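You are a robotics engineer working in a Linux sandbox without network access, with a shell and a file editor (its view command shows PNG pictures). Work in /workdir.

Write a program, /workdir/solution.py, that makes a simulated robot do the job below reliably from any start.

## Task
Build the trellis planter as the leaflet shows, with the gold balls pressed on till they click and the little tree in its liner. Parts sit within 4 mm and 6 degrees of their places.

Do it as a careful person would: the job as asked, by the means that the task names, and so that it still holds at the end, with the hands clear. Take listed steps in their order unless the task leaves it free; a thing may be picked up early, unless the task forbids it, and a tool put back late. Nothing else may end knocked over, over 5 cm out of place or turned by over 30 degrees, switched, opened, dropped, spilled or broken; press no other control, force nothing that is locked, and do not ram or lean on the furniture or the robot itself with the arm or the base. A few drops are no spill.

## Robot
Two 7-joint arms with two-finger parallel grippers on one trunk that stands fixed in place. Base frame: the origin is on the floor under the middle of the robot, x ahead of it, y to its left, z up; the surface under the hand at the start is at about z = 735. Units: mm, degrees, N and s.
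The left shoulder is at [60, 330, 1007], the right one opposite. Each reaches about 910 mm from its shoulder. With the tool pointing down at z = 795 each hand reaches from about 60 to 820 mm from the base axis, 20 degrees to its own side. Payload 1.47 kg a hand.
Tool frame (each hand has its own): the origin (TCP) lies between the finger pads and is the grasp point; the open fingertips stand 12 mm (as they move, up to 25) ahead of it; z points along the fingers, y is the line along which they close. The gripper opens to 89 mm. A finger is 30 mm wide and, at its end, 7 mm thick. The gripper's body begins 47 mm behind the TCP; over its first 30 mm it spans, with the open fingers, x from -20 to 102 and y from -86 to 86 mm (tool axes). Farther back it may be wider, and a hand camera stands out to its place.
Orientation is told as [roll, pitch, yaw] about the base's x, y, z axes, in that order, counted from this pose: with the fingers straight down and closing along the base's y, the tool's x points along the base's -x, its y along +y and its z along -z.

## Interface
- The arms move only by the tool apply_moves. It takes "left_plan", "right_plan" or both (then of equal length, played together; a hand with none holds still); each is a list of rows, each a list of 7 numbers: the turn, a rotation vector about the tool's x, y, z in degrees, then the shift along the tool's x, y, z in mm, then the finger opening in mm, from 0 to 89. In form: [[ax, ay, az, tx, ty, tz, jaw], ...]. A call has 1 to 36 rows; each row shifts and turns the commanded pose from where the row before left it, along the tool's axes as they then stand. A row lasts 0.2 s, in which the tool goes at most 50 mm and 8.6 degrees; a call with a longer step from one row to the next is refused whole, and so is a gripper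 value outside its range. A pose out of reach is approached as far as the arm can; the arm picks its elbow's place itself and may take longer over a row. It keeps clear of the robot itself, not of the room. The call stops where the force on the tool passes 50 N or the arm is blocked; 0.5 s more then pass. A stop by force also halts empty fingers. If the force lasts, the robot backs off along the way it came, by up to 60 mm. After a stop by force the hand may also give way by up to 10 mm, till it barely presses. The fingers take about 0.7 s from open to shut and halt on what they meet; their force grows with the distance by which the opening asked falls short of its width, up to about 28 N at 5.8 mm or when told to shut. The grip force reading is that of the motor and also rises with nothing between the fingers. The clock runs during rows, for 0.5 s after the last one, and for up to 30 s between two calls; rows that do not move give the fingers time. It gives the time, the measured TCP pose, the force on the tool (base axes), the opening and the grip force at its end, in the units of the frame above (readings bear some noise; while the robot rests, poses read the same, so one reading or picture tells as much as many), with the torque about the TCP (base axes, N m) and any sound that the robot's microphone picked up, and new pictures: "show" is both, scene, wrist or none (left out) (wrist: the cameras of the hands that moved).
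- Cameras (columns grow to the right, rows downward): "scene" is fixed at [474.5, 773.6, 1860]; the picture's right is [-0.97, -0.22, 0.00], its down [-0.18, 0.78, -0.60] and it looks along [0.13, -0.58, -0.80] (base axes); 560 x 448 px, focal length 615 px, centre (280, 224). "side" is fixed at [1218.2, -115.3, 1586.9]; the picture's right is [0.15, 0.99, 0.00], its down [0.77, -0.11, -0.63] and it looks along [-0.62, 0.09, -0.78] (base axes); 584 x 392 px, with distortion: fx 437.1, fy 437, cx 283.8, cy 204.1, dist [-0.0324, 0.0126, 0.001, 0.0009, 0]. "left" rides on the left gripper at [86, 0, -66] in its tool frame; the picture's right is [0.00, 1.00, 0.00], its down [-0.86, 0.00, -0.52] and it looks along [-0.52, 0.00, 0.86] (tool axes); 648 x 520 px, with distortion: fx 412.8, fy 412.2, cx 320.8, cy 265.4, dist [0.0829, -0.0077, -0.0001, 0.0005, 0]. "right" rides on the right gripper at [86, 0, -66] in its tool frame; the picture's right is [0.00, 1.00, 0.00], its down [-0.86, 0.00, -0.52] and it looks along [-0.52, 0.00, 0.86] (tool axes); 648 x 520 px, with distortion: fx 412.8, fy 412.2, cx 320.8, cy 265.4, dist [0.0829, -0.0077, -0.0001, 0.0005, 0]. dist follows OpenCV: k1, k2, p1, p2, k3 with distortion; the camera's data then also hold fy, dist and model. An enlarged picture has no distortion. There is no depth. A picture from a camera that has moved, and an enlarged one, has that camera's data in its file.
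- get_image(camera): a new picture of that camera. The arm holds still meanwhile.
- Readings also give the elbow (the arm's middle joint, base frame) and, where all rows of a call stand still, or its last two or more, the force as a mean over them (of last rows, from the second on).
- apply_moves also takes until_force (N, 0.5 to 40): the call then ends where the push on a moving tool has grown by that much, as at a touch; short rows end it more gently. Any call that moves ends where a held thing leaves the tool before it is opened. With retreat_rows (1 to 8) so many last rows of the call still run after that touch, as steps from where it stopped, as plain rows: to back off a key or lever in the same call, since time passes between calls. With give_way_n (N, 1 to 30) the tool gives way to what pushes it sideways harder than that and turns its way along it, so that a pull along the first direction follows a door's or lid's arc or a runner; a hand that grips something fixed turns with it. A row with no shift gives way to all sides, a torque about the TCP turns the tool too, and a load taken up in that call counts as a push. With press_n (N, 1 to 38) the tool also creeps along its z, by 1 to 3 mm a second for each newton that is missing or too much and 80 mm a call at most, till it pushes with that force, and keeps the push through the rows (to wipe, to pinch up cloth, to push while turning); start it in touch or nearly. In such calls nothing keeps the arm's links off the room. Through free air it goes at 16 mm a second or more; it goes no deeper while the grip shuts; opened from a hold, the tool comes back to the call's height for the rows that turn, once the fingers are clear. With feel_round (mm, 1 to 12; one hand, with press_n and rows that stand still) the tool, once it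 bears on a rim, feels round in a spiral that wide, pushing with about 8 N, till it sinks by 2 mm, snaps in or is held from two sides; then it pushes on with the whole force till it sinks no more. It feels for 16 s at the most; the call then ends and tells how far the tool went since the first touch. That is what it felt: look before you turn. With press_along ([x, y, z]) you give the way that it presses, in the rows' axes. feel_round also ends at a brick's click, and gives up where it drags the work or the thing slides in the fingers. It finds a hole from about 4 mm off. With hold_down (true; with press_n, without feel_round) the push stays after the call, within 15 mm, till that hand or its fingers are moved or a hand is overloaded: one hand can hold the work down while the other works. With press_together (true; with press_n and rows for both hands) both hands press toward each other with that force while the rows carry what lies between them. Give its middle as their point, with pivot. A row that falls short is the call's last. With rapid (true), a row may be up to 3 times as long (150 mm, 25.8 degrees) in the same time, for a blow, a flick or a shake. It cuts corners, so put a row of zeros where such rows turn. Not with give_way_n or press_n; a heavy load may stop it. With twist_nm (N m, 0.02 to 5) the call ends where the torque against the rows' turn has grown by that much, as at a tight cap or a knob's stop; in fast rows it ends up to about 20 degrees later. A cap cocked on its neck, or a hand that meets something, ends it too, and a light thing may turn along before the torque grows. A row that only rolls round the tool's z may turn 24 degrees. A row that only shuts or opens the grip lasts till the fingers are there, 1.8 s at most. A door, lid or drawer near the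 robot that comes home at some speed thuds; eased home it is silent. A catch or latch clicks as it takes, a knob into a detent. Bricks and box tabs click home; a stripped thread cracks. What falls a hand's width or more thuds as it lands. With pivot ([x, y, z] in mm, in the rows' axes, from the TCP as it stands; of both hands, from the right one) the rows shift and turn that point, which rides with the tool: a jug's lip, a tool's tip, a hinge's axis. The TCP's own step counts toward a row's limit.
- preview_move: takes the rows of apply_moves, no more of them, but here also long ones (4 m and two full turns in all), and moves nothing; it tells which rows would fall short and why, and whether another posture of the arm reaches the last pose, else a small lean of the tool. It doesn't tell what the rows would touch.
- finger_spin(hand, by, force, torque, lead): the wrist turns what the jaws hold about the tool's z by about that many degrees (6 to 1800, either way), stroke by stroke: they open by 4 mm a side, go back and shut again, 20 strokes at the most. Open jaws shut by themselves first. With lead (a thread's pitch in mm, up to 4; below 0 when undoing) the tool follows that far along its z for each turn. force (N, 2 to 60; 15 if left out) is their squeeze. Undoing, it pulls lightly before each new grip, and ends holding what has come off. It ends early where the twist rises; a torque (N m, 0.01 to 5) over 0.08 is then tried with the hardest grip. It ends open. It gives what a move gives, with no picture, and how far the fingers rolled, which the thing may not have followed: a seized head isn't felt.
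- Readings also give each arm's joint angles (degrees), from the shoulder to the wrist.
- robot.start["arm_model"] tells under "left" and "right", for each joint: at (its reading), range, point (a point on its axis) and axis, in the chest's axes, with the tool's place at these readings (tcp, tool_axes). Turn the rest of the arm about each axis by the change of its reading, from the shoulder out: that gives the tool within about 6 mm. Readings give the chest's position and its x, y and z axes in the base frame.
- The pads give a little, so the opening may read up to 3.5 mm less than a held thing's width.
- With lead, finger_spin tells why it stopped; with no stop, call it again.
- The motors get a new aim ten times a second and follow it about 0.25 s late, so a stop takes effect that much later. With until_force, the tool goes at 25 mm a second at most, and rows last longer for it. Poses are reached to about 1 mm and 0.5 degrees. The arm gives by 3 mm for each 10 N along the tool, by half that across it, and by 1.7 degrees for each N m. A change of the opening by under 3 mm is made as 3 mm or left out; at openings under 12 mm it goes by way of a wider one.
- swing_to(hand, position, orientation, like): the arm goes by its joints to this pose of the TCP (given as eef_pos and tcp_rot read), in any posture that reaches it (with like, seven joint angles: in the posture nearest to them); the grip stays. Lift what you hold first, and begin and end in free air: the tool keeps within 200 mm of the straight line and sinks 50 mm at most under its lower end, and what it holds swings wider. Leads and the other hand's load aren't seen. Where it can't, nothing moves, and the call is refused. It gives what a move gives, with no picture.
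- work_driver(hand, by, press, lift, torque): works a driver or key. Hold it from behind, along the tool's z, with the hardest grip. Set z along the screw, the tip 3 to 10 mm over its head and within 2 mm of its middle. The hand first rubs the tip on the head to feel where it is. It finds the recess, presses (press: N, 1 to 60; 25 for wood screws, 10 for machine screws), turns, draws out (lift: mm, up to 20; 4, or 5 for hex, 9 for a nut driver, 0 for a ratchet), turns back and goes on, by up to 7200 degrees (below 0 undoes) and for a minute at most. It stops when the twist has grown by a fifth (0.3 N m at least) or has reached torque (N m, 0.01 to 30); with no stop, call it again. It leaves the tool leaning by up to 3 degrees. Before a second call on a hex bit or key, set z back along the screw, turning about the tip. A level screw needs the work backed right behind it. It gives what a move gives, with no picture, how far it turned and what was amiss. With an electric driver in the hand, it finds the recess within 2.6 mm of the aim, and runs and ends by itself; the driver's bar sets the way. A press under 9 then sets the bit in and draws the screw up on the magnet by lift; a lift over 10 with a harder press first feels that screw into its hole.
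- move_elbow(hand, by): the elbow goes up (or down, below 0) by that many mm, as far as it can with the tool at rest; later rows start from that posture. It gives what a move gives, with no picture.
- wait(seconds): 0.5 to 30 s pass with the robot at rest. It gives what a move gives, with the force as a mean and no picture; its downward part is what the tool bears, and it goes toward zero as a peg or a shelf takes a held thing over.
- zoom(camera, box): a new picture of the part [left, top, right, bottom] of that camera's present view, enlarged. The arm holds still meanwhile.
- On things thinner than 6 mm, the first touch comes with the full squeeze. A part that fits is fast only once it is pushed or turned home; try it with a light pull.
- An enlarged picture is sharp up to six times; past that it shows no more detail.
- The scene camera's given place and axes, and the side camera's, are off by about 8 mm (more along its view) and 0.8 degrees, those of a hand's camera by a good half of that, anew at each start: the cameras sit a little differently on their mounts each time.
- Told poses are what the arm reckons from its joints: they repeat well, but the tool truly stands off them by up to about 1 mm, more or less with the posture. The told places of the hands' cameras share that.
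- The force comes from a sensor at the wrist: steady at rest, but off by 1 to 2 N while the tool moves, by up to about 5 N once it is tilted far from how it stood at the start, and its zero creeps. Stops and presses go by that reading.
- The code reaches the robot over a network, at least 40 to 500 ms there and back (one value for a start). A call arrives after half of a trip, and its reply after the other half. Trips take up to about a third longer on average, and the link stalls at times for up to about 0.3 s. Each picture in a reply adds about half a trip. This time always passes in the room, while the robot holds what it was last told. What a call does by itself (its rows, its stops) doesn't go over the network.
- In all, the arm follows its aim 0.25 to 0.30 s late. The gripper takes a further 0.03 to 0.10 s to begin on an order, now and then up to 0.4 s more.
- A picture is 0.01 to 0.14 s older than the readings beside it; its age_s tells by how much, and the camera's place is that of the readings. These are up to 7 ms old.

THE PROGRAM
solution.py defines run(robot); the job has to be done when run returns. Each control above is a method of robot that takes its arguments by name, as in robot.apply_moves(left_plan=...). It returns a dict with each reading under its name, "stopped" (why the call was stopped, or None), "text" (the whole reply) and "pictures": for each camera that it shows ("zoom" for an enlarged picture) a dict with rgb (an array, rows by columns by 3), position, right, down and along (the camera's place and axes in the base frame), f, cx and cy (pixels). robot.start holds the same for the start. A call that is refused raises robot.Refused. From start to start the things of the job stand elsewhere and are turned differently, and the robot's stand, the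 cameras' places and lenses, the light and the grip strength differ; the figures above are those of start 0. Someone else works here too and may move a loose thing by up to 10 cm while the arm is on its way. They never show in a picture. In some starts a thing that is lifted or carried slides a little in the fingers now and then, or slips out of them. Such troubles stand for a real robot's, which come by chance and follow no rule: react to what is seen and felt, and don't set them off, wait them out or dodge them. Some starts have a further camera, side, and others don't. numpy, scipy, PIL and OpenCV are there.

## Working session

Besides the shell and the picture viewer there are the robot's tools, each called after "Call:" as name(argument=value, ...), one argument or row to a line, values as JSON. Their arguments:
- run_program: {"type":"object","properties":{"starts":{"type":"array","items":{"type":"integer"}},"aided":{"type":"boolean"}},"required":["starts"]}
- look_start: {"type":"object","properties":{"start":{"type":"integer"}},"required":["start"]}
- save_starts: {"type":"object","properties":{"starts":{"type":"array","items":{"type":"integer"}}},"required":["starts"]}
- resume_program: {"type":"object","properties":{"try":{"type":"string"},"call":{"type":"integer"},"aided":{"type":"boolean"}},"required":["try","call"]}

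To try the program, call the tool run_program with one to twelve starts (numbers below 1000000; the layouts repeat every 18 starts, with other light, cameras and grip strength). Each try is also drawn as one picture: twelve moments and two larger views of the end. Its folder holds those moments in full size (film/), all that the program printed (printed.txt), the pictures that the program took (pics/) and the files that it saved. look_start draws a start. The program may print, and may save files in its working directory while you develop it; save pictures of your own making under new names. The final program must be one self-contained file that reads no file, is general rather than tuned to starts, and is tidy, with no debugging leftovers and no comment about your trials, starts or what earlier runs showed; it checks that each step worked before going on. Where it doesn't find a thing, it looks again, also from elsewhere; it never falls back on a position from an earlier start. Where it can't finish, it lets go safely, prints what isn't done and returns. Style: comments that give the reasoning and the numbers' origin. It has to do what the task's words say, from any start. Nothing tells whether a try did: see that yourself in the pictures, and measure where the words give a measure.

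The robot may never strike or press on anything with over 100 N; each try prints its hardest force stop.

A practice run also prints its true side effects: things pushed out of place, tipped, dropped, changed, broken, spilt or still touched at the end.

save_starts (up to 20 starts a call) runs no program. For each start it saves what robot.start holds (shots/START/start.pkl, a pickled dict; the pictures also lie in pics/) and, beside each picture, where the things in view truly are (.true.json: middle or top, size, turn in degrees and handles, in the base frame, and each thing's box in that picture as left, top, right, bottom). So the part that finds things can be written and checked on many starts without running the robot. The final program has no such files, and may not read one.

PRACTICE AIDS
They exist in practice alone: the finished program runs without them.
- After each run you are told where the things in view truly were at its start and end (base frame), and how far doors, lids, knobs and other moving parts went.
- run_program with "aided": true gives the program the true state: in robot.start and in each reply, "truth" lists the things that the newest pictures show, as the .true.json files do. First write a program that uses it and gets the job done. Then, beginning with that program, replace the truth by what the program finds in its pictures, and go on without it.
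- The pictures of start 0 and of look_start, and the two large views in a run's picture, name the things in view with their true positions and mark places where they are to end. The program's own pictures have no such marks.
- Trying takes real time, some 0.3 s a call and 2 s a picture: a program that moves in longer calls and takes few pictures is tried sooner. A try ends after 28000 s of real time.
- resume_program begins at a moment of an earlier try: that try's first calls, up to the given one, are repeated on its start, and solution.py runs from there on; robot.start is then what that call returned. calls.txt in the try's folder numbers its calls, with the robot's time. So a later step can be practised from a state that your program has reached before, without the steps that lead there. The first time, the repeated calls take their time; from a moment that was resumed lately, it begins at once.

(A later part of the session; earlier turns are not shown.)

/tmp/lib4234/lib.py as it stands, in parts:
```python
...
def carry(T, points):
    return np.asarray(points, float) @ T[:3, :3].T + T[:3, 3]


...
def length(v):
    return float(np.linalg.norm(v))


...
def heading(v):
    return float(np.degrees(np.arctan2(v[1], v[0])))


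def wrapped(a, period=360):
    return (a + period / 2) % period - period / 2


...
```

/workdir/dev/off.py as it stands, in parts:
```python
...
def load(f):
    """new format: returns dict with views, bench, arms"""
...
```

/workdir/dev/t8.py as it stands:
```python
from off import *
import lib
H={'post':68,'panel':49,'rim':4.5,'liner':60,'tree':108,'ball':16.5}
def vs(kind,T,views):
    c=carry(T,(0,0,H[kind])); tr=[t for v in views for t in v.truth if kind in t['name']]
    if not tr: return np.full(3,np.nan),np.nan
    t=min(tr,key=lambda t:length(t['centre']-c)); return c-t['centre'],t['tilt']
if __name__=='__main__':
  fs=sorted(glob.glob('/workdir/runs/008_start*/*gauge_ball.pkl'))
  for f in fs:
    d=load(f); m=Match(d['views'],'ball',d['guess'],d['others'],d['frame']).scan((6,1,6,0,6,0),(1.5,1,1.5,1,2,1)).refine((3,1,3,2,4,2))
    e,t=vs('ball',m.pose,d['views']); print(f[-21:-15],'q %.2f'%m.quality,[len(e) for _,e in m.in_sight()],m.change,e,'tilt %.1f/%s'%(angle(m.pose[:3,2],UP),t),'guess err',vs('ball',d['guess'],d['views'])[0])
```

Call:
run_program(
  starts=[21,35,26,18,20,25,27,28,30,32,34,23],
  aided=true,
)

```text
start 21: the program ran to its end; ended at 971 s after 479 calls; force stops 0; side effects: none; picture: runs/011_start21/film.png
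truly, at the start (base frame, mm): grooved post middle [560.0, -182.0, 813.0], turned -90.0 degrees; grooved post middle [560.0, -234.0, 813.0], turned -90.0 degrees; grooved post middle [560.0, -286.0, 813.0], turned -90.0 degrees; grooved post middle [560.0, -338.0, 813.0], turned -90.0 degrees; trellis panel middle [625.0, 270.0, 794.0], turned -90.0 degrees; trellis panel middle [683.0, 270.0, 794.0], turned -90.0 degrees; trellis panel middle [741.0, 270.0, 794.0], turned -90.0 degrees; trellis panel middle [799.0, 270.0, 794.0], turned -90.0 degrees; planter rim middle [794.0, -10.0, 763.0], turned -90.0 degrees; zinc liner middle [672.0, -185.0, 805.0], turned 1.0 degrees; silk box tree middle [709.0, -493.0, 775.0], turned -5.0 degrees; ball finial middle [647.0, 189.0, 761.0], turned -28.0 degrees; ball finial middle [582.0, 184.0, 761.0], turned 161.0 degrees; ball finial middle [697.0, 118.0, 761.0], turned 74.0 degrees; ball finial middle [608.0, 129.0, 761.0], turned 69.0 degrees; serviette middle [731.0, 797.0, 751.0], its own corners [[751.0, 872.0, 736.0], [805.0, 751.0, 736.0], [763.0, 696.0, 736.0], [659.0, 844.0, 736.0]], 25% lying open
truly, at the end (base frame, mm): grooved post middle [674.0, 48.0, 819.0], turned -90.0 degrees; grooved post middle [558.0, 48.0, 819.0], turned 0.0 degrees; grooved post middle [673.0, -68.0, 819.0], turned -91.0 degrees; grooved post middle [557.0, -68.0, 819.0], turned -90.0 degrees; trellis panel middle [558.0, -10.0, 816.0], turned -90.0 degrees; trellis panel middle [616.0, 48.0, 816.0], turned 0.0 degrees; trellis panel middle [616.0, -68.0, 816.0], turned 0.0 degrees; trellis panel middle [674.0, -9.0, 816.0], turned -90.0 degrees; planter rim middle [616.0, -10.0, 871.0], turned 0.0 degrees; zinc liner middle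 [615.0, -10.0, 827.0], turned 136.0 degrees; silk box tree middle [614.0, -9.0, 880.0], turned -138.0 degrees; ball finial middle [558.0, 48.0, 893.0], turned 152.0 degrees; ball finial middle [673.0, -68.0, 893.0], turned 146.0 degrees; ball finial middle [557.0, -68.0, 893.0], turned 1.0 degrees; ball finial middle [674.0, 48.0, 893.0], turned 114.0 degrees
The planter is built.

start 35: the program ran to its end; ended at 1186 s after 641 calls; force stops 0; side effects: none; picture: runs/011_start35/film.png
truly, at the start (base frame, mm): grooved post middle [560.0, -82.0, 813.0], turned -90.0 degrees; grooved post middle [560.0, -134.0, 813.0], turned -90.0 degrees; grooved post middle [560.0, -186.0, 813.0], turned -90.0 degrees; grooved post middle [560.0, -238.0, 813.0], turned -90.0 degrees; trellis panel middle [625.0, 370.0, 794.0], turned -90.0 degrees; trellis panel middle [683.0, 370.0, 794.0], turned -90.0 degrees; trellis panel middle [741.0, 370.0, 794.0], turned -90.0 degrees; trellis panel middle [799.0, 370.0, 794.0], turned -90.0 degrees; planter rim middle [794.0, 90.0, 763.0], turned -90.0 degrees; zinc liner middle [671.0, -56.0, 805.0], turned -104.0 degrees; silk box tree middle [705.0, -394.0, 775.0], turned -9.0 degrees; ball finial middle [683.0, 219.0, 761.0], turned 162.0 degrees; ball finial middle [630.0, 225.0, 761.0], turned 161.0 degrees; ball finial middle [849.0, 445.0, 761.0], turned -64.0 degrees; ball finial middle [660.0, 270.0, 761.0], turned -62.0 degrees; planter base middle [615.0, 90.0, 756.0], turned -90.0 degrees
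truly, at the end (base frame, mm): grooved post middle [673.0, 148.0, 819.0], turned -90.0 degrees; grooved post middle [673.0, 32.0, 819.0], turned -90.0 degrees; grooved post middle [557.0, 32.0, 819.0], turned 0.0 degrees; grooved post middle [557.0, 148.0, 819.0], turned -90.0 degrees; trellis panel middle [557.0, 90.0, 816.0], turned -90.0 degrees; trellis panel middle [616.0, 31.0, 816.0], turned 0.0 degrees; trellis panel middle [616.0, 147.0, 816.0], turned 0.0 degrees; trellis panel middle [673.0, 90.0, 816.0], turned 90.0 degrees; planter rim middle [615.0, 90.0, 871.0], turned 180.0 degrees; zinc liner middle [614.0, 90.0, 827.0], turned -121.0 degrees; silk box tree middle [614.0, 90.0, 880.0], turned -1.0 degrees; ball finial middle [557.0, 32.0, 893.0], turned 57.0 degrees; ball finial middle [557.0, 148.0, 893.0], turned 1.0 degrees; ball finial middle [673.0, 32.0, 893.0], turned -48.0 degrees; ball finial middle [673.0, 148.0, 893.0], turned -168.0 degrees
   at call 457
Looking again, as the part slipped out of the fingers.
   at call 506
Looking again, as the part slipped out of the fingers.
   at call 573
Looking again, as the tree is not where it was put.
The planter is built.

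start 26: the program ran to its end; ended at 1139 s after 524 calls; force stops 0; side effects: none; picture: runs/011_start26/film.png
truly, at the start (base frame, mm): grooved post middle [560.0, -232.0, 813.0], turned -90.0 degrees; grooved post middle [560.0, -284.0, 813.0], turned -90.0 degrees; grooved post middle [560.0, -336.0, 813.0], turned -90.0 degrees; grooved post middle [560.0, -388.0, 813.0], turned -90.0 degrees; trellis panel middle [625.0, 220.0, 794.0], turned -90.0 degrees; trellis panel middle [683.0, 220.0, 794.0], turned -90.0 degrees; trellis panel middle [741.0, 220.0, 794.0], turned -90.0 degrees; trellis panel middle [799.0, 220.0, 794.0], turned -90.0 degrees; planter rim middle [794.0, -60.0, 763.0], turned -90.0 degrees; zinc liner middle [685.0, -244.0, 805.0], turned -120.0 degrees; silk box tree middle [743.0, -411.0, 853.0], turned 43.0 degrees; ball finial middle [626.0, 397.0, 746.0], turned -156.0 degrees; ball finial middle [574.0, 179.0, 761.0], turned -63.0 degrees; ball finial middle [541.0, 309.0, 751.0], turned -18.0 degrees; ball finial middle [774.0, 309.0, 751.0], turned -97.0 degrees; serviette middle [731.0, 747.0, 751.0], its own corners [[751.0, 822.0, 736.0], [805.0, 701.0, 736.0], [763.0, 646.0, 736.0], [659.0, 794.0, 736.0]], 25% lying open
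truly, at the end (base frame, mm): grooved post middle [557.0, -118.0, 819.0], turned -90.0 degrees; grooved post middle [674.0, -118.0, 819.0], turned -90.0 degrees; grooved post middle [557.0, -2.0, 819.0], turned 0.0 degrees; grooved post middle [673.0, -2.0, 819.0], turned -90.0 degrees; trellis panel middle [615.0, -2.0, 816.0], turned 0.0 degrees; trellis panel middle [558.0, -61.0, 816.0], turned -90.0 degrees; trellis panel middle [616.0, -118.0, 816.0], turned 0.0 degrees; trellis panel middle [673.0, -60.0, 816.0], turned -89.0 degrees; planter rim middle [616.0, -61.0, 871.0], turned 0.0 degrees; zinc liner middle [615.0, -61.0, 827.0], turned 16.0 degrees; silk box tree middle [615.0, -60.0, 880.0], turned -16.0 degrees; ball finial middle [674.0, -118.0, 893.0], turned 100.0 degrees; ball finial middle [557.0, -118.0, 893.0], turned -168.0 degrees; ball finial middle [557.0, -2.0, 893.0], turned -92.0 degrees; ball finial middle [673.0, -2.0, 893.0], turned -142.0 degrees
   at call 373
Looking again, as the left arm did not arrive: it fell short.
The planter is built.

start 18: the program ran to its end; ended at 764 s after 310 calls; force stops 0; side effects: none; picture: runs/011_start18/film.png
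truly, at the start (base frame, mm): grooved post middle [560.0, -182.0, 813.0], turned -90.0 degrees; grooved post middle [560.0, -234.0, 813.0], turned -90.0 degrees; grooved post middle [560.0, -286.0, 813.0], turned -90.0 degrees; grooved post middle [560.0, -338.0, 813.0], turned -90.0 degrees; trellis panel middle [625.0, 270.0, 794.0], turned -90.0 degrees; trellis panel middle [683.0, 270.0, 794.0], turned -90.0 degrees; trellis panel middle [741.0, 270.0, 794.0], turned -90.0 degrees; trellis panel middle [799.0, 270.0, 794.0], turned -90.0 degrees; planter rim middle [794.0, -10.0, 763.0], turned -90.0 degrees; zinc liner middle [660.0, -194.0, 805.0], turned 127.0 degrees; silk box tree middle [760.0, -327.0, 853.0], turned -78.0 degrees; ball finial middle [523.0, 337.0, 761.0], turned -166.0 degrees; ball finial middle [533.0, 143.0, 761.0], turned 107.0 degrees; ball finial middle [681.0, 132.0, 761.0], turned -64.0 degrees; ball finial middle [828.0, 94.0, 761.0], turned -58.0 degrees; serviette middle [731.0, 797.0, 751.0], its own corners [[751.0, 872.0, 736.0], [805.0, 751.0, 736.0], [763.0, 696.0, 736.0], [659.0, 844.0, 736.0]], 25% lying open
truly, at the end (base frame, mm): grooved post middle [673.0, -68.0, 819.0], turned -91.0 degrees; grooved post middle [557.0, 48.0, 819.0], turned -90.0 degrees; grooved post middle [568.0, -459.0, 761.0], turned 93.0 degrees; grooved post middle [563.0, -397.0, 760.0], turned 93.0 degrees; trellis panel middle [625.0, 270.0, 794.0], turned -90.0 degrees; trellis panel middle [683.0, 270.0, 794.0], turned -90.0 degrees; trellis panel middle [741.0, 270.0, 794.0], turned -90.0 degrees; trellis panel middle [799.0, 270.0, 794.0], turned -90.0 degrees; planter rim middle [794.0, -10.0, 763.0], turned -90.0 degrees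; zinc liner middle [660.0, -194.0, 805.0], turned 127.0 degrees; silk box tree middle [760.0, -327.0, 853.0], turned -78.0 degrees; ball finial middle [523.0, 337.0, 761.0], turned -166.0 degrees; ball finial middle [533.0, 143.0, 761.0], turned 107.0 degrees; ball finial middle [681.0, 132.0, 761.0], turned -64.0 degrees; ball finial middle [828.0, 94.0, 761.0], turned -58.0 degrees
   at call 79
Looking again, as practice drop.
   at call 131
Looking again, as practice drop.
   at call 212
Looking again, as practice drop.
   at call 265
Looking again, as the right arm did not arrive: it fell short.
Stopping, as skip.
Not done: 2 x post not built in, 4 x panel not built in, 1 x rim not built in, 4 x ball not built in, 1 x liner not built in, 1 x tree not built in.

start 20: the program ran to its end; ended at 880 s after 396 calls; force stops 0; side effects: none; picture: runs/011_start20/film.png
truly, at the start (base frame, mm): grooved post middle [560.0, -182.0, 813.0], turned -90.0 degrees; grooved post middle [560.0, -234.0, 813.0], turned -90.0 degrees; grooved post middle [560.0, -286.0, 813.0], turned -90.0 degrees; grooved post middle [560.0, -338.0, 813.0], turned -90.0 degrees; trellis panel middle [625.0, 270.0, 794.0], turned -90.0 degrees; trellis panel middle [683.0, 270.0, 794.0], turned -90.0 degrees; trellis panel middle [741.0, 270.0, 794.0], turned -90.0 degrees; trellis panel middle [799.0, 270.0, 794.0], turned -90.0 degrees; planter rim middle [794.0, -10.0, 763.0], turned -90.0 degrees; zinc liner middle [705.0, -164.0, 805.0], turned 66.0 degrees; silk box tree middle [648.0, -339.0, 853.0], turned -62.0 degrees; ball finial middle [739.0, 135.0, 761.0], turned -34.0 degrees; ball finial middle [584.0, 233.0, 761.0], turned 77.0 degrees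; ball finial middle [525.0, 213.0, 761.0], turned -23.0 degrees; ball finial middle [585.0, 109.0, 761.0], turned -64.0 degrees; planter base middle [615.0, -10.0, 756.0], turned -90.0 degrees
truly, at the end (base frame, mm): grooved post middle [557.0, -94.0, 837.0], turned 9.0 degrees; grooved post middle [574.0, -209.0, 837.0], turned -81.0 degrees; grooved post middle [628.0, -101.0, 785.0], turned -145.0 degrees; grooved post middle [670.0, -77.0, 820.0], turned 9.0 degrees; trellis panel middle [625.0, 269.0, 794.0], turned -90.0 degrees; trellis panel middle [683.0, 269.0, 794.0], turned -90.0 degrees; trellis panel middle [741.0, 269.0, 794.0], turned -90.0 degrees; trellis panel middle [799.0, 269.0, 794.0], turned -90.0 degrees; planter rim middle [794.0, -10.0, 763.0], turned -90.0 degrees; zinc liner middle [791.0, -159.0, 805.0], turned 66.0 degrees; silk box tree middle [648.0, -340.0, 853.0], turned -62.0 degrees; ball finial middle [739.0, 134.0, 761.0], turned -34.0 degrees; ball finial middle [584.0, 232.0, 761.0], turned 77.0 degrees; ball finial middle [525.0, 212.0, 761.0], turned -23.0 degrees; ball finial middle [585.0, 108.0, 761.0], turned -64.0 degrees; planter base middle [613.0, -144.0, 766.0], turned -81.0 degrees
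   at call 100
Looking again, as practice drop.
   at call 156
Looking again, as practice drop.
   at call 209
Looking again, as the right arm did not arrive: it fell short.
   at call 262
Looking again, as practice drop.
   at call 313
Looking again, as the right arm did not arrive: it fell short.
   at call 392
Stopping, as practice drop.
Not done: 2 x post not built in, 4 x panel not built in, 1 x rim not built in, 4 x ball not built in, 1 x liner not built in, 1 x tree not built in.

start 25: the program ran to its end; ended at 796 s after 408 calls; force stops 0; side effects: none; picture: runs/011_start25/film.png
truly, at the start (base frame, mm): grooved post middle [560.0, -182.0, 813.0], turned -90.0 degrees; grooved post middle [560.0, -234.0, 813.0], turned -90.0 degrees; grooved post middle [560.0, -286.0, 813.0], turned -90.0 degrees; grooved post middle [560.0, -338.0, 813.0], turned -90.0 degrees; trellis panel middle [625.0, 270.0, 794.0], turned -90.0 degrees; trellis panel middle [683.0, 270.0, 794.0], turned -90.0 degrees; trellis panel middle [741.0, 270.0, 794.0], turned -90.0 degrees; trellis panel middle [799.0, 270.0, 794.0], turned -90.0 degrees; planter rim middle [794.0, -10.0, 763.0], turned -90.0 degrees; zinc liner middle [701.0, -160.0, 805.0], turned -109.0 degrees; silk box tree middle [735.0, -342.0, 853.0], turned 97.0 degrees; ball finial middle [729.0, 101.0, 761.0], turned -122.0 degrees; ball finial middle [682.0, 116.0, 761.0], turned -117.0 degrees; ball finial middle [847.0, 177.0, 761.0], turned -72.0 degrees; ball finial middle [625.0, 146.0, 761.0], turned -23.0 degrees; serviette middle [731.0, 797.0, 751.0], its own corners [[751.0, 872.0, 736.0], [805.0, 751.0, 736.0], [763.0, 696.0, 736.0], [659.0, 844.0, 736.0]],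 25% lying open
truly, at the end (base frame, mm): grooved post middle [675.0, -68.0, 819.0], turned -90.0 degrees; grooved post middle [673.0, 48.0, 819.0], turned -180.0 degrees; grooved post middle [557.0, 48.0, 819.0], turned 0.0 degrees; grooved post middle [555.0, -68.0, 819.0], turned -90.0 degrees; trellis panel middle [534.0, 134.0, 750.0], turned -89.0 degrees; trellis panel middle [616.0, 47.0, 816.0], turned 0.0 degrees; trellis panel middle [615.0, -75.0, 779.0], turned 90.0 degrees; trellis panel middle [556.0, -10.0, 816.0], turned -91.0 degrees; planter rim middle [794.0, -10.0, 763.0], turned -90.0 degrees; zinc liner middle [701.0, -160.0, 805.0], turned -109.0 degrees; silk box tree middle [735.0, -342.0, 853.0], turned 97.0 degrees; ball finial middle [729.0, 101.0, 761.0], turned -122.0 degrees; ball finial middle [682.0, 116.0, 761.0], turned -117.0 degrees; ball finial middle [847.0, 177.0, 761.0], turned -71.0 degrees; ball finial middle [625.0, 146.0, 761.0], turned -23.0 degrees
   at call 171
Looking again, as practice drop.
   at call 246
Looking again, as practice drop.
   at call 302
Looking again, as practice drop.
Not done: 2 x panel not built in, 1 x rim not built in, 4 x ball not built in, 1 x liner not built in, 1 x tree not built in.

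start 27: the program ran to its end; ended at 953 s after 456 calls; force stops 0; side effects: none; picture: runs/011_start27/film.png
truly, at the start (base frame, mm): grooved post middle [560.0, -182.0, 813.0], turned -90.0 degrees; grooved post middle [560.0, -234.0, 813.0], turned -90.0 degrees; grooved post middle [560.0, -286.0, 813.0], turned -90.0 degrees; grooved post middle [560.0, -338.0, 813.0], turned -90.0 degrees; trellis panel middle [625.0, 270.0, 794.0], turned -90.0 degrees; trellis panel middle [683.0, 270.0, 794.0], turned -90.0 degrees; trellis panel middle [741.0, 270.0, 794.0], turned -90.0 degrees; trellis panel middle [799.0, 270.0, 794.0], turned -90.0 degrees; planter rim middle [794.0, -10.0, 763.0], turned -90.0 degrees; zinc liner middle [750.0, -159.0, 805.0], turned 18.0 degrees; silk box tree middle [685.0, -317.0, 853.0], turned -117.0 degrees; ball finial middle [662.0, 169.0, 761.0], turned 137.0 degrees; ball finial middle [731.0, 121.0, 761.0], turned 79.0 degrees; ball finial middle [528.0, 97.0, 761.0], turned 12.0 degrees; ball finial middle [806.0, 100.0, 761.0], turned -153.0 degrees; planter base middle [615.0, -10.0, 756.0], turned -90.0 degrees
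truly, at the end (base frame, mm): grooved post middle [703.0, 69.0, 819.0], turned 176.0 degrees; grooved post middle [588.0, 77.0, 819.0], turned -4.0 degrees; grooved post middle [696.0, -46.0, 819.0], turned -93.0 degrees; grooved post middle [580.0, -39.0, 819.0], turned -94.0 degrees; trellis panel middle [584.0, 19.0, 816.0], turned -94.0 degrees; trellis panel middle [718.0, 263.0, 763.0], turned -92.0 degrees; trellis panel middle [788.0, 286.0, 794.0], turned -94.0 degrees; trellis panel middle [727.0, 264.0, 768.0], turned -94.0 degrees; planter rim middle [819.0, 4.0, 763.0], turned -93.0 degrees; zinc liner middle [766.0, -142.0, 805.0], turned 15.0 degrees; silk box tree middle [692.0, -296.0, 853.0], turned -121.0 degrees; ball finial middle [700.0, 191.0, 761.0], turned 134.0 degrees; ball finial middle [767.0, 139.0, 761.0], turned 75.0 degrees; ball finial middle [561.0, 127.0, 761.0], turned 8.0 degrees; ball finial middle [839.0, 113.0, 761.0], turned -156.0 degrees
   at call 208
Looking again, as practice drop.
   at call 259
Looking again, as the fingers met something on their way to the panel.
   at call 307
Looking again, as the fingers met something on their way to the panel.
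   at call 355
Looking again, as the fingers met something on their way to the panel.
   at call 411
Looking again, as the base is no longer where it was.
Stopping, as skip.
Not done: 3 x panel not built in, 1 x rim not built in, 4 x ball not built in, 1 x liner not built in, 1 x tree not built in.

start 28: the program ran to its end; ended at 874 s after 435 calls; force stops 0; side effects: none; picture: runs/011_start28/film.png
truly, at the start (base frame, mm): grooved post middle [560.0, -82.0, 813.0], turned -90.0 degrees; grooved post middle [560.0, -134.0, 813.0], turned -90.0 degrees; grooved post middle [560.0, -186.0, 813.0], turned -90.0 degrees; grooved post middle [560.0, -238.0, 813.0], turned -90.0 degrees; trellis panel middle [625.0, 370.0, 794.0], turned -90.0 degrees; trellis panel middle [683.0, 370.0, 794.0], turned -90.0 degrees; trellis panel middle [741.0, 370.0, 794.0], turned -90.0 degrees; trellis panel middle [799.0, 370.0, 794.0], turned -90.0 degrees; planter rim middle [794.0, 90.0, 763.0], turned -90.0 degrees; zinc liner middle [666.0, -101.0, 805.0], turned 162.0 degrees; silk box tree middle [794.0, -154.0, 853.0], turned -165.0 degrees; ball finial middle [606.0, 459.0, 751.0], turned 123.0 degrees; ball finial middle [632.0, 279.0, 761.0], turned 35.0 degrees; ball finial middle [729.0, 233.0, 761.0], turned -72.0 degrees; ball finial middle [521.0, -20.0, 761.0], turned -135.0 degrees; planter base middle [615.0, 90.0, 756.0], turned -90.0 degrees
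truly, at the end (base frame, mm): grooved post middle [673.0, 148.0, 819.0], turned -90.0 degrees; grooved post middle [557.0, 32.0, 819.0], turned 0.0 degrees; grooved post middle [557.0, 148.0, 819.0], turned -90.0 degrees; grooved post middle [673.0, 32.0, 819.0], turned -180.0 degrees; trellis panel middle [615.0, 32.0, 816.0], turned 0.0 degrees; trellis panel middle [557.0, 90.0, 816.0], turned -89.0 degrees; trellis panel middle [687.0, 329.0, 763.0], turned -76.0 degrees; trellis panel middle [614.0, 148.0, 816.0], turned 0.0 degrees; planter rim middle [547.0, 145.0, 821.0], turned 64.0 degrees; zinc liner middle [666.0, -101.0, 805.0], turned 162.0 degrees; silk box tree middle [794.0, -154.0, 853.0], turned -165.0 degrees; ball finial middle [606.0, 459.0, 751.0], turned 123.0 degrees; ball finial middle [632.0, 279.0, 761.0], turned 35.0 degrees; ball finial middle [729.0, 233.0, 761.0], turned -72.0 degrees; ball finial middle [521.0, -20.0, 761.0], turned -135.0 degrees
   at call 182
Looking again, as practice drop.
   at call 233
Looking again, as practice drop.
   at call 317
Looking again, as practice drop.
   at call 393
Looking again, as practice drop.
Stopping, as skip.
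Not done: 1 x panel not built in, 1 x rim not built in, 4 x ball not built in, 1 x liner not built in, 1 x tree not built in.

start 30: the program ran to its end; ended at 900 s after 415 calls; force stops 0; side effects: none; picture: runs/011_start30/film.png
truly, at the start (base frame, mm): grooved post middle [560.0, -82.0, 813.0], turned -90.0 degrees; grooved post middle [560.0, -134.0, 813.0], turned -90.0 degrees; grooved post middle [560.0, -186.0, 813.0], turned -90.0 degrees; grooved post middle [560.0, -238.0, 813.0], turned -90.0 degrees; trellis panel middle [625.0, 370.0, 794.0], turned -90.0 degrees; trellis panel middle [683.0, 370.0, 794.0], turned -90.0 degrees; trellis panel middle [741.0, 370.0, 794.0], turned -90.0 degrees; trellis panel middle [799.0, 370.0, 794.0], turned -90.0 degrees; planter rim middle [794.0, 90.0, 763.0], turned -90.0 degrees; zinc liner middle [738.0, -62.0, 805.0], turned 167.0 degrees; silk box tree middle [684.0, -240.0, 853.0], turned -5.0 degrees; ball finial middle [585.0, 386.0, 761.0], turned -128.0 degrees; ball finial middle [566.0, 195.0, 761.0], turned 147.0 degrees; ball finial middle [709.0, 258.0, 761.0], turned 32.0 degrees; ball finial middle [607.0, -55.0, 761.0], turned -10.0 degrees; planter base middle [615.0, 90.0, 756.0], turned -90.0 degrees
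truly, at the end (base frame, mm): grooved post middle [673.0, 148.0, 819.0], turned -90.0 degrees; grooved post middle [557.0, 148.0, 819.0], turned -91.0 degrees; grooved post middle [557.0, 32.0, 819.0], turned 0.0 degrees; grooved post middle [673.0, 32.0, 819.0], turned 178.0 degrees; trellis panel middle [615.0, 32.0, 816.0], turned 0.0 degrees; trellis panel middle [557.0, 89.0, 816.0], turned -90.0 degrees; trellis panel middle [616.0, 148.0, 816.0], turned 0.0 degrees; trellis panel middle [813.0, 346.0, 762.0], turned -92.0 degrees; planter rim middle [615.0, 90.0, 871.0], turned -179.0 degrees; zinc liner middle [738.0, -62.0, 805.0], turned 167.0 degrees; silk box tree middle [684.0, -240.0, 853.0], turned -5.0 degrees; ball finial middle [585.0, 386.0, 761.0], turned -128.0 degrees; ball finial middle [566.0, 195.0, 761.0], turned 147.0 degrees; ball finial middle [709.0, 258.0, 761.0], turned 32.0 degrees; ball finial middle [607.0, -55.0, 761.0], turned -10.0 degrees
   at call 234
Looking again, as practice drop.
   at call 285
Looking again, as practice drop.
   at call 336
Looking again, as practice drop.
Not done: 1 x panel not built in, 4 x ball not built in, 1 x liner not built in, 1 x tree not built in.

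start 32: the program ran to its end; ended at 1491 s after 808 calls; force stops 1, the hardest at 50 N; side effects: tp ball1 is still touched; tp ball3 is still touched; picture: runs/011_start32/film.png
truly, at the start (base frame, mm): grooved post middle [560.0, -182.0, 813.0], turned -90.0 degrees; grooved post middle [560.0, -234.0, 813.0], turned -90.0 degrees; grooved post middle [560.0, -286.0, 813.0], turned -90.0 degrees; grooved post middle [560.0, -338.0, 813.0], turned -90.0 degrees; trellis panel middle [625.0, 270.0, 794.0], turned -90.0 degrees; trellis panel middle [683.0, 270.0, 794.0], turned -90.0 degrees; trellis panel middle [741.0, 270.0, 794.0], turned -90.0 degrees; trellis panel middle [799.0, 270.0, 794.0], turned -90.0 degrees; planter rim middle [794.0, -10.0, 763.0], turned -90.0 degrees; zinc liner middle [734.0, -160.0, 805.0], turned -66.0 degrees; silk box tree middle [690.0, -342.0, 853.0], turned -178.0 degrees; ball finial middle [709.0, 154.0, 761.0], turned 87.0 degrees; ball finial middle [835.0, 227.0, 761.0], turned -70.0 degrees; ball finial middle [621.0, 442.0, 746.0], turned 148.0 degrees; ball finial middle [573.0, 347.0, 761.0], turned 108.0 degrees; serviette middle [731.0, 797.0, 751.0], its own corners [[751.0, 872.0, 736.0], [805.0, 751.0, 736.0], [763.0, 696.0, 736.0], [659.0, 844.0, 736.0]], 25% lying open
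truly, at the end (base frame, mm): grooved post middle [709.0, 48.0, 819.0], turned -107.0 degrees; grooved post middle [674.0, -63.0, 819.0], turned -107.0 degrees; grooved post middle [598.0, 82.0, 819.0], turned -17.0 degrees; grooved post middle [563.0, -28.0, 819.0], turned -107.0 degrees; trellis panel middle [654.0, 65.0, 816.0], turned -17.0 degrees; trellis panel middle [580.0, 27.0, 816.0], turned -108.0 degrees; trellis panel middle [619.0, -46.0, 816.0], turned 162.0 degrees; trellis panel middle [692.0, -7.0, 816.0], turned -108.0 degrees; planter rim middle [636.0, 10.0, 872.0], turned 163.0 degrees; zinc liner middle [734.0, -160.0, 805.0], turned -66.0 degrees; silk box tree middle [690.0, -342.0, 853.0], turned -178.0 degrees; ball finial middle [607.0, -18.0, 778.0], turned 1.0 degrees; ball finial middle [596.0, 82.0, 927.0], turned -12.0 degrees; ball finial middle [621.0, 442.0, 746.0], turned 148.0 degrees; ball finial middle [600.0, 75.0, 895.0], turned 37.0 degrees; planter base middle [636.0, 10.0, 756.0], turned -108.0 degrees
   at call 199
Looking again, as the post does not go in.
   at call 447
Looking again, as the panel does not go in.
   at call 617
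Looking again, as practice drop.
   at call 669
Looking again, as practice drop.
   at call 726
Looking again, as practice drop.
CRASH SystemError('dev cap')

start 34: the program ran to its end; ended at 1547 s after 768 calls; force stops 1, the hardest at 57 N; side effects: tp ball2 on the floor; picture: runs/011_start34/film.png
truly, at the start (base frame, mm): grooved post middle [560.0, -132.0, 813.0], turned -90.0 degrees; grooved post middle [560.0, -184.0, 813.0], turned -90.0 degrees; grooved post middle [560.0, -236.0, 813.0], turned -90.0 degrees; grooved post middle [560.0, -288.0, 813.0], turned -90.0 degrees; trellis panel middle [625.0, 320.0, 794.0], turned -90.0 degrees; trellis panel middle [683.0, 320.0, 794.0], turned -90.0 degrees; trellis panel middle [741.0, 320.0, 794.0], turned -90.0 degrees; trellis panel middle [799.0, 320.0, 794.0], turned -90.0 degrees; planter rim middle [794.0, 40.0, 763.0], turned -90.0 degrees; zinc liner middle [788.0, -152.0, 805.0], turned 134.0 degrees; silk box tree middle [643.0, -285.0, 853.0], turned -128.0 degrees; ball finial middle [615.0, 176.0, 761.0], turned 103.0 degrees; ball finial middle [730.0, 200.0, 761.0], turned -98.0 degrees; ball finial middle [534.0, 141.0, 761.0], turned -95.0 degrees; ball finial middle [588.0, 280.0, 761.0], turned 177.0 degrees
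truly, at the end (base frame, mm): grooved post middle [587.0, 123.0, 819.0], turned 55.0 degrees; grooved post middle [683.0, 59.0, 819.0], turned 58.0 degrees; grooved post middle [748.0, 155.0, 819.0], turned 56.0 degrees; grooved post middle [652.0, 220.0, 819.0], turned -124.0 degrees; trellis panel middle [716.0, 108.0, 816.0], turned 56.0 degrees; trellis panel middle [635.0, 90.0, 816.0], turned -34.0 degrees; trellis panel middle [619.0, 172.0, 816.0], turned 56.0 degrees; trellis panel middle [700.0, 187.0, 816.0], turned -34.0 degrees; planter rim middle [668.0, 139.0, 871.0], turned -124.0 degrees; zinc liner middle [652.0, -1.0, 814.0], turned -161.0 degrees; silk box tree middle [667.0, 139.0, 875.0], turned 139.0 degrees; ball finial middle [596.0, 212.0, 756.0], turned -152.0 degrees; ball finial middle [665.0, 91.0, 778.0], turned 91.0 degrees; ball finial middle [388.0, 27.0, 16.0], turned 129.0 degrees; ball finial middle [631.0, 244.0, 756.0], turned 154.0 degrees
   at call 297
Looking again, as practice drop.
   at call 351
Looking again, as the left arm did not arrive: it fell short.
   at call 404
Looking again, as practice drop.
   at call 458
Looking again, as the base is no longer where it was.
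   at call 545
Looking again, as practice drop.
   at call 600
Looking again, as practice drop.
   at call 702
Looking again, as the tree is not where it was put.
Not done: 4 x ball not built in, 1 x liner not built in.

start 23: the program ran to its end; ended at 1440 s after 768 calls; force stops 0; side effects: none; picture: runs/011_start23/film.png
truly, at the start (base frame, mm): grooved post middle [560.0, -82.0, 813.0], turned -90.0 degrees; grooved post middle [560.0, -134.0, 813.0], turned -90.0 degrees; grooved post middle [560.0, -186.0, 813.0], turned -90.0 degrees; grooved post middle [560.0, -238.0, 813.0], turned -90.0 degrees; trellis panel middle [625.0, 370.0, 794.0], turned -90.0 degrees; trellis panel middle [683.0, 370.0, 794.0], turned -90.0 degrees; trellis panel middle [741.0, 370.0, 794.0], turned -90.0 degrees; trellis panel middle [799.0, 370.0, 794.0], turned -90.0 degrees; planter rim middle [794.0, 90.0, 763.0], turned -90.0 degrees; zinc liner middle [814.0, -130.0, 805.0], turned -90.0 degrees; silk box tree middle [640.0, -136.0, 853.0], turned -153.0 degrees; ball finial middle [640.0, 241.0, 761.0], turned 32.0 degrees; ball finial middle [578.0, 368.0, 761.0], turned -77.0 degrees; ball finial middle [655.0, 287.0, 761.0], turned 117.0 degrees; ball finial middle [526.0, 205.0, 761.0], turned -114.0 degrees; planter base middle [615.0, 90.0, 756.0], turned -90.0 degrees
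truly, at the end (base frame, mm): grooved post middle [671.0, 150.0, 819.0], turned -89.0 degrees; grooved post middle [554.0, 148.0, 819.0], turned -179.0 degrees; grooved post middle [673.0, 34.0, 819.0], turned -179.0 degrees; grooved post middle [556.0, 32.0, 819.0], turned 1.0 degrees; trellis panel middle [613.0, 149.0, 816.0], turned 1.0 degrees; trellis panel middle [615.0, 33.0, 816.0], turned 1.0 degrees; trellis panel middle [555.0, 90.0, 816.0], turned -89.0 degrees; trellis panel middle [671.0, 91.0, 816.0], turned 91.0 degrees; planter rim middle [614.0, 91.0, 871.0], turned -89.0 degrees; zinc liner middle [814.0, -129.0, 805.0], turned -87.0 degrees; silk box tree middle [640.0, -136.0, 853.0], turned -153.0 degrees; ball finial middle [554.0, 148.0, 893.0], turned 123.0 degrees; ball finial middle [556.0, 32.0, 893.0], turned 102.0 degrees; ball finial middle [671.0, 150.0, 893.0], turned 90.0 degrees; ball finial middle [673.0, 34.0, 893.0], turned 22.0 degrees
   at call 229
Looking again, as the post does not go in.
   at call 761
Looking again, as the liner does not go in.
CRASH SystemError('dev cap')
```

```bash
cd /workdir; for n in 26 18 20 34; do echo == $n; grep -B6 'fell short' runs/011_start$n/log.txt | cut -c1-150; done
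```

```text
== 26
369 ap l 800 1  [666.4 9.9 984.3] [0.9 10.9 120.4] F [0.0 -0.4 -0.3] w 0.0 21.8 q [26 38 -1 63 8 71 -36]  
370 ap l 803 10  [671.1 0.2 945.5] [0.1 4.1 134.8] F [0.0 -0.4 0.0] w 0.0 21.8 q [30 48 -5 52 5 77 -19]  
371 ap l 809 28 until=28 [675.6 -1.8 932.5] [-0.4 5.9 134.7] F [-2.4 1.9 26.7] w 0.0 20.9 q [30 46 -5 56 5 72 -19]  snap
  PRESS snap [ 4.5 -1.5 -0.6]
372 ap l 811 5  [670.4 -0.0 932.4] [0.2 3.6 135.3] F [1.3 -0.7 14.3] w 0.0 21.4 q [30 48 -5 53 5 76 -18]  
373 ap l 813 5  [668.3 0.2 932.9] [0.5 2.5 135.4] F [1.0 -0.4 2.5] w 0.0 21.3 q [30 49 -5 51 5 78 -18]  
TROUBLE 373 the left arm did not arrive: it fell short
== 18
  PRE post q 0.50 n 169 [-0.9  3.5  0.1 -0.  -0.1  1.6] vs [  2.8   2.4 -19.4] tilt 89.5/109
261 ap r 652 3  [578.5 -517.9 805.3] [-1.7 -29.4 96.5] F [-0.3 0.8 -0.1] w 32.8 0.0 q [-19 40 -14 90 34 73 36]  
262 ap r 656 12 until=6 [577.0 -494.6 764.7] [-1.8 -29.8 96.5] F [-0.2 0.5 -0.5] w 32.8 0.1 q [-18 42 -12 94 36 67 35]  
263 ap r 657 1  [577.2 -495.5 764.6] [-1.8 -29.9 96.5] F [-0.4 0.6 -0.3] w 21.2 28.2 q [-18 42 -12 93 36 68 35]  
264 ap r 662 19  [567.3 -369.2 881.3] [-0.7 60.5 96.1] F [-0.6 -0.3 9.5] w 21.2 28.3 q [56 31 -43 116 -46 61 129]  
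265 ap r 664 3  [566.7 -372.3 879.2] [-1.3 60.2 95.6] F [1.5 -2.8 17.0] w 20.9 27.9 q [55 31 -43 116 -46 61 129]  
TROUBLE 265 the right arm did not arrive: it fell short
== 20
204 ap r 430 3  [689.3 -213.7 900.8] [0.6 -2.5 -178.4] F [-0.2 -0.3 0.2] w 32.4 0.1 q [-134 -58 114 68 50 85 -14]  
205 ap r 433 12 until=6 [688.0 -213.9 853.2] [0.7 -2.6 -178.9] F [0.0 -0.1 0.4] w 32.4 0.0 q [-133 -60 117 72 51 80 -15]  
206 ap r 434 1  [688.1 -213.6 853.4] [0.6 -2.5 -178.9] F [0.1 0.3 0.6] w 21.1 27.8 q [-133 -60 117 72 51 80 -15]  
207 ap r 436 7  [689.1 -214.6 882.2] [0.5 -3.0 -178.9] F [-0.1 0.2 -0.2] w 20.8 28.0 q [-134 -59 116 69 50 83 -14]  
208 ap r 440 14  [558.2 -67.0 895.6] [0.0 0.4 -180.0] F [3.1 0.8 5.1] w 21.1 27.9 q [-96 -48 105 98 49 73 -2]  
209 ap r 441 3  [558.3 -67.6 895.6] [0.1 0.3 -180.0] F [4.3 2.0 12.2] w 20.8 28.0 q [-96 -49 105 98 49 73 -2]  
TROUBLE 209 the right arm did not arrive: it fell short
--
308 ap r 680 3  [560.6 -310.1 885.7] [0.4 30.2 90.4] F [0.2 -0.3 0.3] w 32.9 0.0 q [-101 -90 80 109 60 84 59]  
309 ap r 683 12 until=6 [560.2 -334.5 844.3] [0.4 30.2 90.4] F [0.1 -0.4 0.1] w 32.9 0.1 q [-102 -93 84 112 65 80 57]  
310 ap r 684 1  [560.2 -334.5 844.4] [0.2 29.7 90.3] F [0.3 -0.1 0.6] w 21.1 27.6 q [-102 -93 84 112 65 80 57]  
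311 ap r 686 7  [561.0 -333.6 874.1] [0.4 30.3 90.4] F [0.1 -0.4 0.1] w 21.1 27.3 q [-102 -91 81 111 62 82 57]  
312 ap r 694 33  [573.7 -221.7 901.4] [1.7 30.2 -75.7] F [0.5 -7.2 18.8] w 20.8 28.0 q [-126 -37 112 104 62 85 -136]  
313 ap r 695 3  [573.5 -218.3 900.3] [1.2 30.6 -76.2] F [3.7 -8.7 33.0] w 20.8 27.7 q [-126 -38 113 104 62 86 -136]  
TROUBLE 313 the right arm did not arrive: it fell short
== 34
346 ap l 690 3  [730.4 199.2 820.4] [0.0 -0.6 165.1] F [-0.1 -0.8 -0.8] w 38.5 0.0 q [8 53 5 62 -5 66 -2]  
347 ap l 693 12 until=6 [730.5 199.8 772.3] [0.0 -0.5 165.1] F [0.0 -0.7 -1.1] w 38.5 0.0 q [8 57 5 63 -5 61 -2]  
348 ap l 694 1  [730.5 199.8 772.3] [0.0 -0.5 165.1] F [0.2 -0.7 -1.1] w 23.3 27.9 q [8 57 5 63 -5 61 -2]  
349 ap l 697 8  [730.6 199.7 802.8] [0.1 -0.9 165.1] F [-0.3 -0.5 -1.0] w 23.3 27.6 q [8 55 5 61 -5 65 -2]  
350 ap l 702 22  [561.3 100.4 949.8] [0.8 -0.4 -89.8] F [4.3 4.2 15.3] w 23.3 27.9 q [32 16 -9 100 3 63 113]  
351 ap l 703 3  [560.1 99.4 949.1] [0.6 -0.2 -89.5] F [4.9 6.8 29.6] w 23.3 27.6 q [32 16 -9 100 3 64 114]  
TROUBLE 351 the left arm did not arrive: it fell short
```

```bash
cd /workdir; for n in 32 23; do echo == $n; grep -E 'CAL|PLAN|GAUGE|ENTERED|TROUBLE|INSPECT' runs/011_start$n/log.txt | cut -c1-120 | head -34; done
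```

```text
== 32
CAL n 6 rms 0.33 [ 2.  -2.2  9.3] [-0.3 -3.6  6.6]
CAL n 6 rms 0.31 [-2.  -1.3  6.4] [3.9 2.  2.4]
PLAN post right [ 559.8 -338.   744.8] tilt 0 -> [557.  -68.4 750.1] grip 0 cost 2.0 
  GAUGE post q 0.76 n 248 [-2.1 -0.2 -1.8  0.  -0.3  2.6] vs [ 1.  -2.3 -1.9] tilt 0.5/0
  ENTERED False 11.8
  GAUGE post q 0.77 n 247 [-0.  -0.2  0.1 -0.1  0.3 -0.7] vs [ 1.1 -2.  -1.8] tilt 0.7/1
  ENTERED True 9.3
  INSPECT post q 0.86 n 298 [ 0.8 -1.  -1.8  0.8  0.1 -1.2] vs [ 0.7 -1.4 -2.7] tilt 0.8/0
PLAN post right [ 559.7 -286.3  745.3] tilt 0 -> [673.  -68.7 750.1] grip 0 cost 2.0 
  GAUGE post q 0.72 n 250 [ 0.1 -0.1  0.4  0.4 -0.3  4.3] vs [ 0.3 -0.8 -0. ] tilt 0.6/0
  ENTERED False 15.2
  GAUGE post q 0.80 n 248 [ 0.1 -0.1 -0.1 -0.1 -0.  -0.2] vs [ 0.6 -0.6 -0.1] tilt 0.0/0
  ENTERED False 14.9
  GAUGE post q 0.76 n 245 [ 0.4  0.1 -0.4 -0.1  0.3  0.3] vs [ 0.5 -0.6 -0.5] tilt 0.7/1
  ENTERED False 14.7
  GAUGE post q 0.77 n 246 [-0.3 -0.   0.3 -0.  -0.1 -0.1] vs [0.3 0.2 0.3] tilt 0.1/0
  ENTERED False 14.9
  GAUGE post q 0.78 n 245 [ 0.   0.  -0.1 -0.1  0.  -0. ] vs [ 0.8 -0.4 -0. ] tilt 0.2/0
  ENTERED False 15.0
  GAUGE post q 0.75 n 241 [-0.1  0.   0.   0.  -0.   0.1] vs [ 0.8 -0.2 -0.4] tilt 0.4/0
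  ENTERED False 16.9
  GAUGE post q 0.75 n 245 [0.1 0.  0.1 0.  0.1 0. ] vs [ 0.3 -0.7 -0.1] tilt 0.1/0
  ENTERED False 15.4
  GAUGE post q 0.77 n 247 [-0.1 -0.  -0.   0.1  0.   0. ] vs [ 0.7 -0.5  0. ] tilt 0.1/0
  ENTERED False 16.9
  GAUGE post q 0.71 n 248 [ 0.2 -0.  -0.1 -0.   0.1  0.3] vs [ 0.7  0.1 -0. ] tilt 0.2/0
  ENTERED False 15.4
  GAUGE post q 0.77 n 245 [ 0.1  0.1 -0.2 -0.1 -0.1 -0.6] vs [ 0.2 -0.3  0.1] tilt 0.4/0
  ENTERED False 14.8
TROUBLE 199 the post does not go in
PLAN post right [ 559.9 -234.3  745.1] tilt 0 -> [673.  -68.7 750.1] grip 0 cost 2.0 
  GAUGE post q 0.79 n 243 [-0.9 -0.4 -1.9  0.1 -0.1  1.4] vs [ 1.6 -1.6 -1.5] tilt 0.3/0
  ENTERED True 9.6
  INSPECT post q 0.81 n 320 [ 0.4 -0.2  0.3 -0.1 -0.1 -0.3] vs [ 0.4 -0.9 -0.7] tilt 0.2/0
== 23
CAL n 8 rms 0.33 [2.9 0.  1.1] [-1.5  2.2 -0.1]
CAL n 6 rms 0.28 [-0.1 -1.4 -1.3] [4.9 0.7 3.3]
PLAN post left [559.8 -82.2 745.4] tilt 0 -> [673.1 147.9 750.9] grip 0 cost 2.0 
  GAUGE post q 0.84 n 254 [0.7 0.5 0.5 0.2 0.5 0.5] vs [-0.1  0.8  0.5] tilt 0.7/0
  ENTERED True 8.7
  INSPECT post q 0.92 n 323 [ 0.2  0.3 -0.1  0.3 -0.2 -1.2] vs [ 0.3  0.3 -0.2] tilt 0.3/0
PLAN post right [ 560.  -238.   744.8] tilt 0 -> [556.9  32.1 750.9] grip 0 cost 2.0 
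  GAUGE post q 0.88 n 225 [-0.1  0.5  0.4 -0.3  0.5 -0.1] vs [-0.5 -0.2 -0.1] tilt 0.8/1
  ENTERED False 13.4
  GAUGE post q 0.87 n 224 [ 0.  -0.  -0.1  0.1  0.  -0. ] vs [-0.3 -0.2  0.2] tilt 0.3/0
  ENTERED True 8.7
  INSPECT post q 0.89 n 311 [-0.1 -0.3 -0.3 -0.5 -0.   0.2] vs [ 0.2 -0.  -0.4] tilt 0.5/0
PLAN post left [ 559.4 -133.6  745.2] tilt 0 -> [557.1 148.1 750.9] grip -20 cost 2.9 
  GAUGE post q 0.74 n 279 [-3.9  0.3 -0.5 -0.3 -0.6 -3.8] vs [ 1.4  0.9 -0.1] tilt 0.6/0
  ENTERED False 13.5
  GAUGE post q 0.70 n 304 [ 1.7 -0.7  1.4  0.3  0.3 -3.3] vs [ 0.8 -0.5  0.8] tilt 0.4/0
  ENTERED False 15.6
  GAUGE post q 0.67 n 303 [ 0.3 -0.2 -0.1  0.2  0.2 -0.4] vs [-0.2 -0.1  0.9] tilt 0.2/0
  ENTERED False 15.6
  GAUGE post q 0.68 n 299 [-0.3  0.   0.1 -0.   0.1 -0.1] vs [ 0.2 -0.1  1. ] tilt 0.2/0
  ENTERED False 15.7
  GAUGE post q 0.69 n 299 [ 0.1 -0.   0.   0.  -0.1 -0. ] vs [ 0.4 -0.2  0.9] tilt 0.2/0
  ENTERED False 16.0
  GAUGE post q 0.70 n 299 [ 0.2  0.  -0.  -0.1 -0.1  0.1] vs [ 0.4 -0.6  1.3] tilt 0.4/1
  ENTERED False 17.4
  GAUGE post q 0.69 n 299 [-0.2  0.1  0.1 -0.1 -0.   0.1] vs [-0.1 -0.5  1. ] tilt 0.4/1
  ENTERED False 15.9
  GAUGE post q 0.68 n 299 [ 0.1 -0.1 -0.1  0.1  0.1 -0.3] vs [-0.  -0.9  0.8] tilt 0.2/0
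  ENTERED False 17.2
  GAUGE post q 0.72 n 300 [ 0.3  0.  -0.  -0.1 -0.   0.2] vs [ 0.4 -1.1  0.6] tilt 0.1/0
  ENTERED False 15.6
  GAUGE post q 0.69 n 299 [-0.4 -0.1  0.1  0.1  0.2 -0.1] vs [ 0.9 -0.8  0.9] tilt 0.2/0
  ENTERED False 17.3
TROUBLE 229 the post does not go in
```

```bash
cd /workdir/dev; cat > t16.py <<'E'
from t8 import *
import re
for run in sorted(glob.glob('../runs/011_start*')):
    L=open(run+'/log.txt').read().split('\n'); out=[]
    fs=sorted(glob.glob(run+'/*gauge_post.pkl')); idx=[i for i,l in enumerate(L) if 'GAUGE post' in l]
    if len(fs)!=len(idx): continue
    for f,i in zip(fs,idx):
        res=next((l for l in L[i+1:] if 'ENTERED' in l or 'GAUGE' in l or 'TROUBLE' in l),'')
        if 'ENTERED' not in res: continue
        d=pickle.load(open(f,'rb')); T=d['pose']; c=carry(T,(0,0,68)); tr=[t for v in d['views'] for t in v['truth'] if 'post' in t['name']]
        t=min(tr,key=lambda t:length(t['centre']-c)); ty=heading(d['views'][0]['told'][:3,1])
        out.append('%s%.0f/%.0f'%('+ ' if 'True' in res else 'x ',wrapped(heading(T[:3,0])-ty,90),wrapped(t['yaw']-ty,90)))
    print(run[-2:],' | '.join(out))
E
python3 t16.py; cd ..; grep -n -A75 'PLAN post right \[ 559.7 -286.3' runs/011_start32/log.txt | grep -E 'until=4' | sed 's/ q \[[^]]*\]//' | cut -c1-120 | head -24
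```

```text
18 + 0/-0
21 + -0/-0 | + 1/0 | + -1/-0 | + -0/-0
23 + 0/-0 | x -0/0 | + -0/0 | x -4/-1 | x -7/-1 | x -8/0 | x -8/-1 | x -8/-0 | x -8/-0 | x -7/-0 | x -8/-0 | x -8/0 | x -8/0 | + 0/-0 | x -4/-0 | x -2/-1 | x -2/0 | x -2/-0 | x -2/0 | x -1/-1 | x -2/-0 | x -2/-1 | x -2/-1 | + -2/-1
25 + 1/0 | + 0/-0 | + 1/0 | + -0/0
26 + 1/-0 | + 1/0 | + 2/1 | + -0/-0
27 x 1/0 | + 0/1 | + 1/0 | + -0/0 | + -0/0
28 + -0/0 | + -0/0 | + -0/0 | + 1/0
30 + 1/0 | x -0/-0 | + -0/-0 | + 1/-0 | + -1/0
32 x 3/0 | + 2/-0 | x 4/0 | x 4/-0 | x 4/-0 | x 4/-1 | x 4/-1 | x 4/0 | x 4/-0 | x 4/-1 | x 5/-0 | x 4/-0 | + 1/0 | + 1/-1 | + 2/0
34 + 1/0 | + 0/0 | + 1/-0 | + 1/-0
35 + 0/0 | + 0/-0 | + 1/-0 | x 0/-0 | + 0/-0
90-115 ap r 221 6 until=4 [671.9 -68.4 874.5] [-0.4 0.3 85.4] F [0.1 0.6 0.1] w 20.8 27.6  
91-116 ap r 223 4 until=4 [672.1 -68.6 869.6] [-0.4 0.3 85.4] F [-0.3 0.8 0.1] w 20.8 27.6  
92-117 ap r 225 11 until=4 [672.2 -68.3 865.7] [-0.3 0.3 85.4] F [0.3 0.5 0.4] w 20.8 28.0 stopped in row 8 (right hand)
98-124 ap r 234 6 until=4 [672.6 -68.9 874.2] [-0.4 0.3 85.9] F [-0.3 0.5 -0.5] w 20.8 28.3  
99-125 ap r 235 4 until=4 [671.9 -68.1 870.2] [-0.4 0.3 85.9] F [0.1 0.2 0.3] w 20.8 27.8  
100-126 ap r 237 11 until=4 [671.8 -68.4 865.5] [-0.4 0.3 85.9] F [0.2 0.6 0.6] w 20.8 27.1 stopped in row 8 (right hand
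106-133 ap r 246 6 until=4 [672.9 -68.5 874.9] [0.0 0.0 85.4] F [0.1 0.7 0.2] w 20.8 28.1  
107-134 ap r 248 4 until=4 [673.9 -69.3 869.6] [-0.3 -0.4 85.9] F [-0.2 0.6 0.1] w 20.8 27.6  
108-135 ap r 250 11 until=4 [672.8 -69.0 865.6] [0.1 -0.1 85.5] F [-0.3 1.0 0.3] w 20.8 27.4 stopped in row 7 (right han
114-142 ap r 259 7 until=4 [671.8 -69.4 874.8] [0.1 -0.1 85.5] F [-0.4 0.4 0.0] w 20.8 28.0  
115-143 ap r 260 4 until=4 [671.1 -69.0 869.6] [-0.3 0.2 85.5] F [-0.5 0.4 0.1] w 20.8 27.6  
116-144 ap r 262 11 until=4 [671.8 -68.7 865.6] [-0.5 0.1 85.5] F [0.9 1.0 0.6] w 20.8 28.0 stopped in row 8 (right hand
122-151 ap r 271 6 until=4 [672.7 -68.1 874.2] [-0.3 0.2 85.5] F [0.1 0.3 0.1] w 20.8 28.0  
123-152 ap r 273 4 until=4 [672.0 -67.5 869.9] [0.1 0.0 85.5] F [-0.1 0.6 0.1] w 20.8 28.1  
124-153 ap r 275 11 until=4 [672.3 -68.8 865.7] [-0.1 0.1 85.5] F [0.2 0.4 1.2] w 20.8 28.1 stopped in row 8 (right hand
130-160 ap r 284 6 until=4 [672.2 -69.2 875.4] [-0.2 0.1 85.4] F [0.1 0.7 -0.3] w 20.8 28.2  
131-161 ap r 285 4 until=4 [671.3 -70.1 869.5] [-0.2 0.1 85.4] F [0.4 0.7 -0.2] w 20.8 28.0  
132-162 ap r 287 11 until=4 [672.3 -70.4 867.6] [-0.2 0.1 85.4] F [0.6 0.7 0.4] w 20.8 28.1 stopped in row 6 (right hand
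138-169 ap r 296 6 until=4 [672.8 -68.6 875.2] [-0.2 0.1 85.4] F [0.4 0.8 -0.2] w 20.8 27.8  
139-170 ap r 297 4 until=4 [673.3 -67.8 869.4] [0.1 0.5 85.4] F [0.1 0.7 -0.2] w 20.8 28.2  
140-171 ap r 299 11 until=4 [672.8 -67.8 866.0] [0.2 0.5 85.5] F [-0.6 0.6 0.1] w 20.8 27.7 stopped in row 6 (right hand
146-178 ap r 308 7 until=4 [671.2 -69.6 874.2] [-0.5 0.4 85.5] F [0.2 0.6 0.0] w 20.8 27.5  
147-179 ap r 310 4 until=4 [671.3 -70.4 869.5] [0.0 0.1 85.5] F [0.0 0.8 -0.3] w 20.8 28.3  
148-180 ap r 311 11 until=4 [671.5 -70.0 867.5] [-0.1 0.1 85.5] F [0.3 0.6 0.3] w 20.8 28.4 stopped in row 6 (right hand
```

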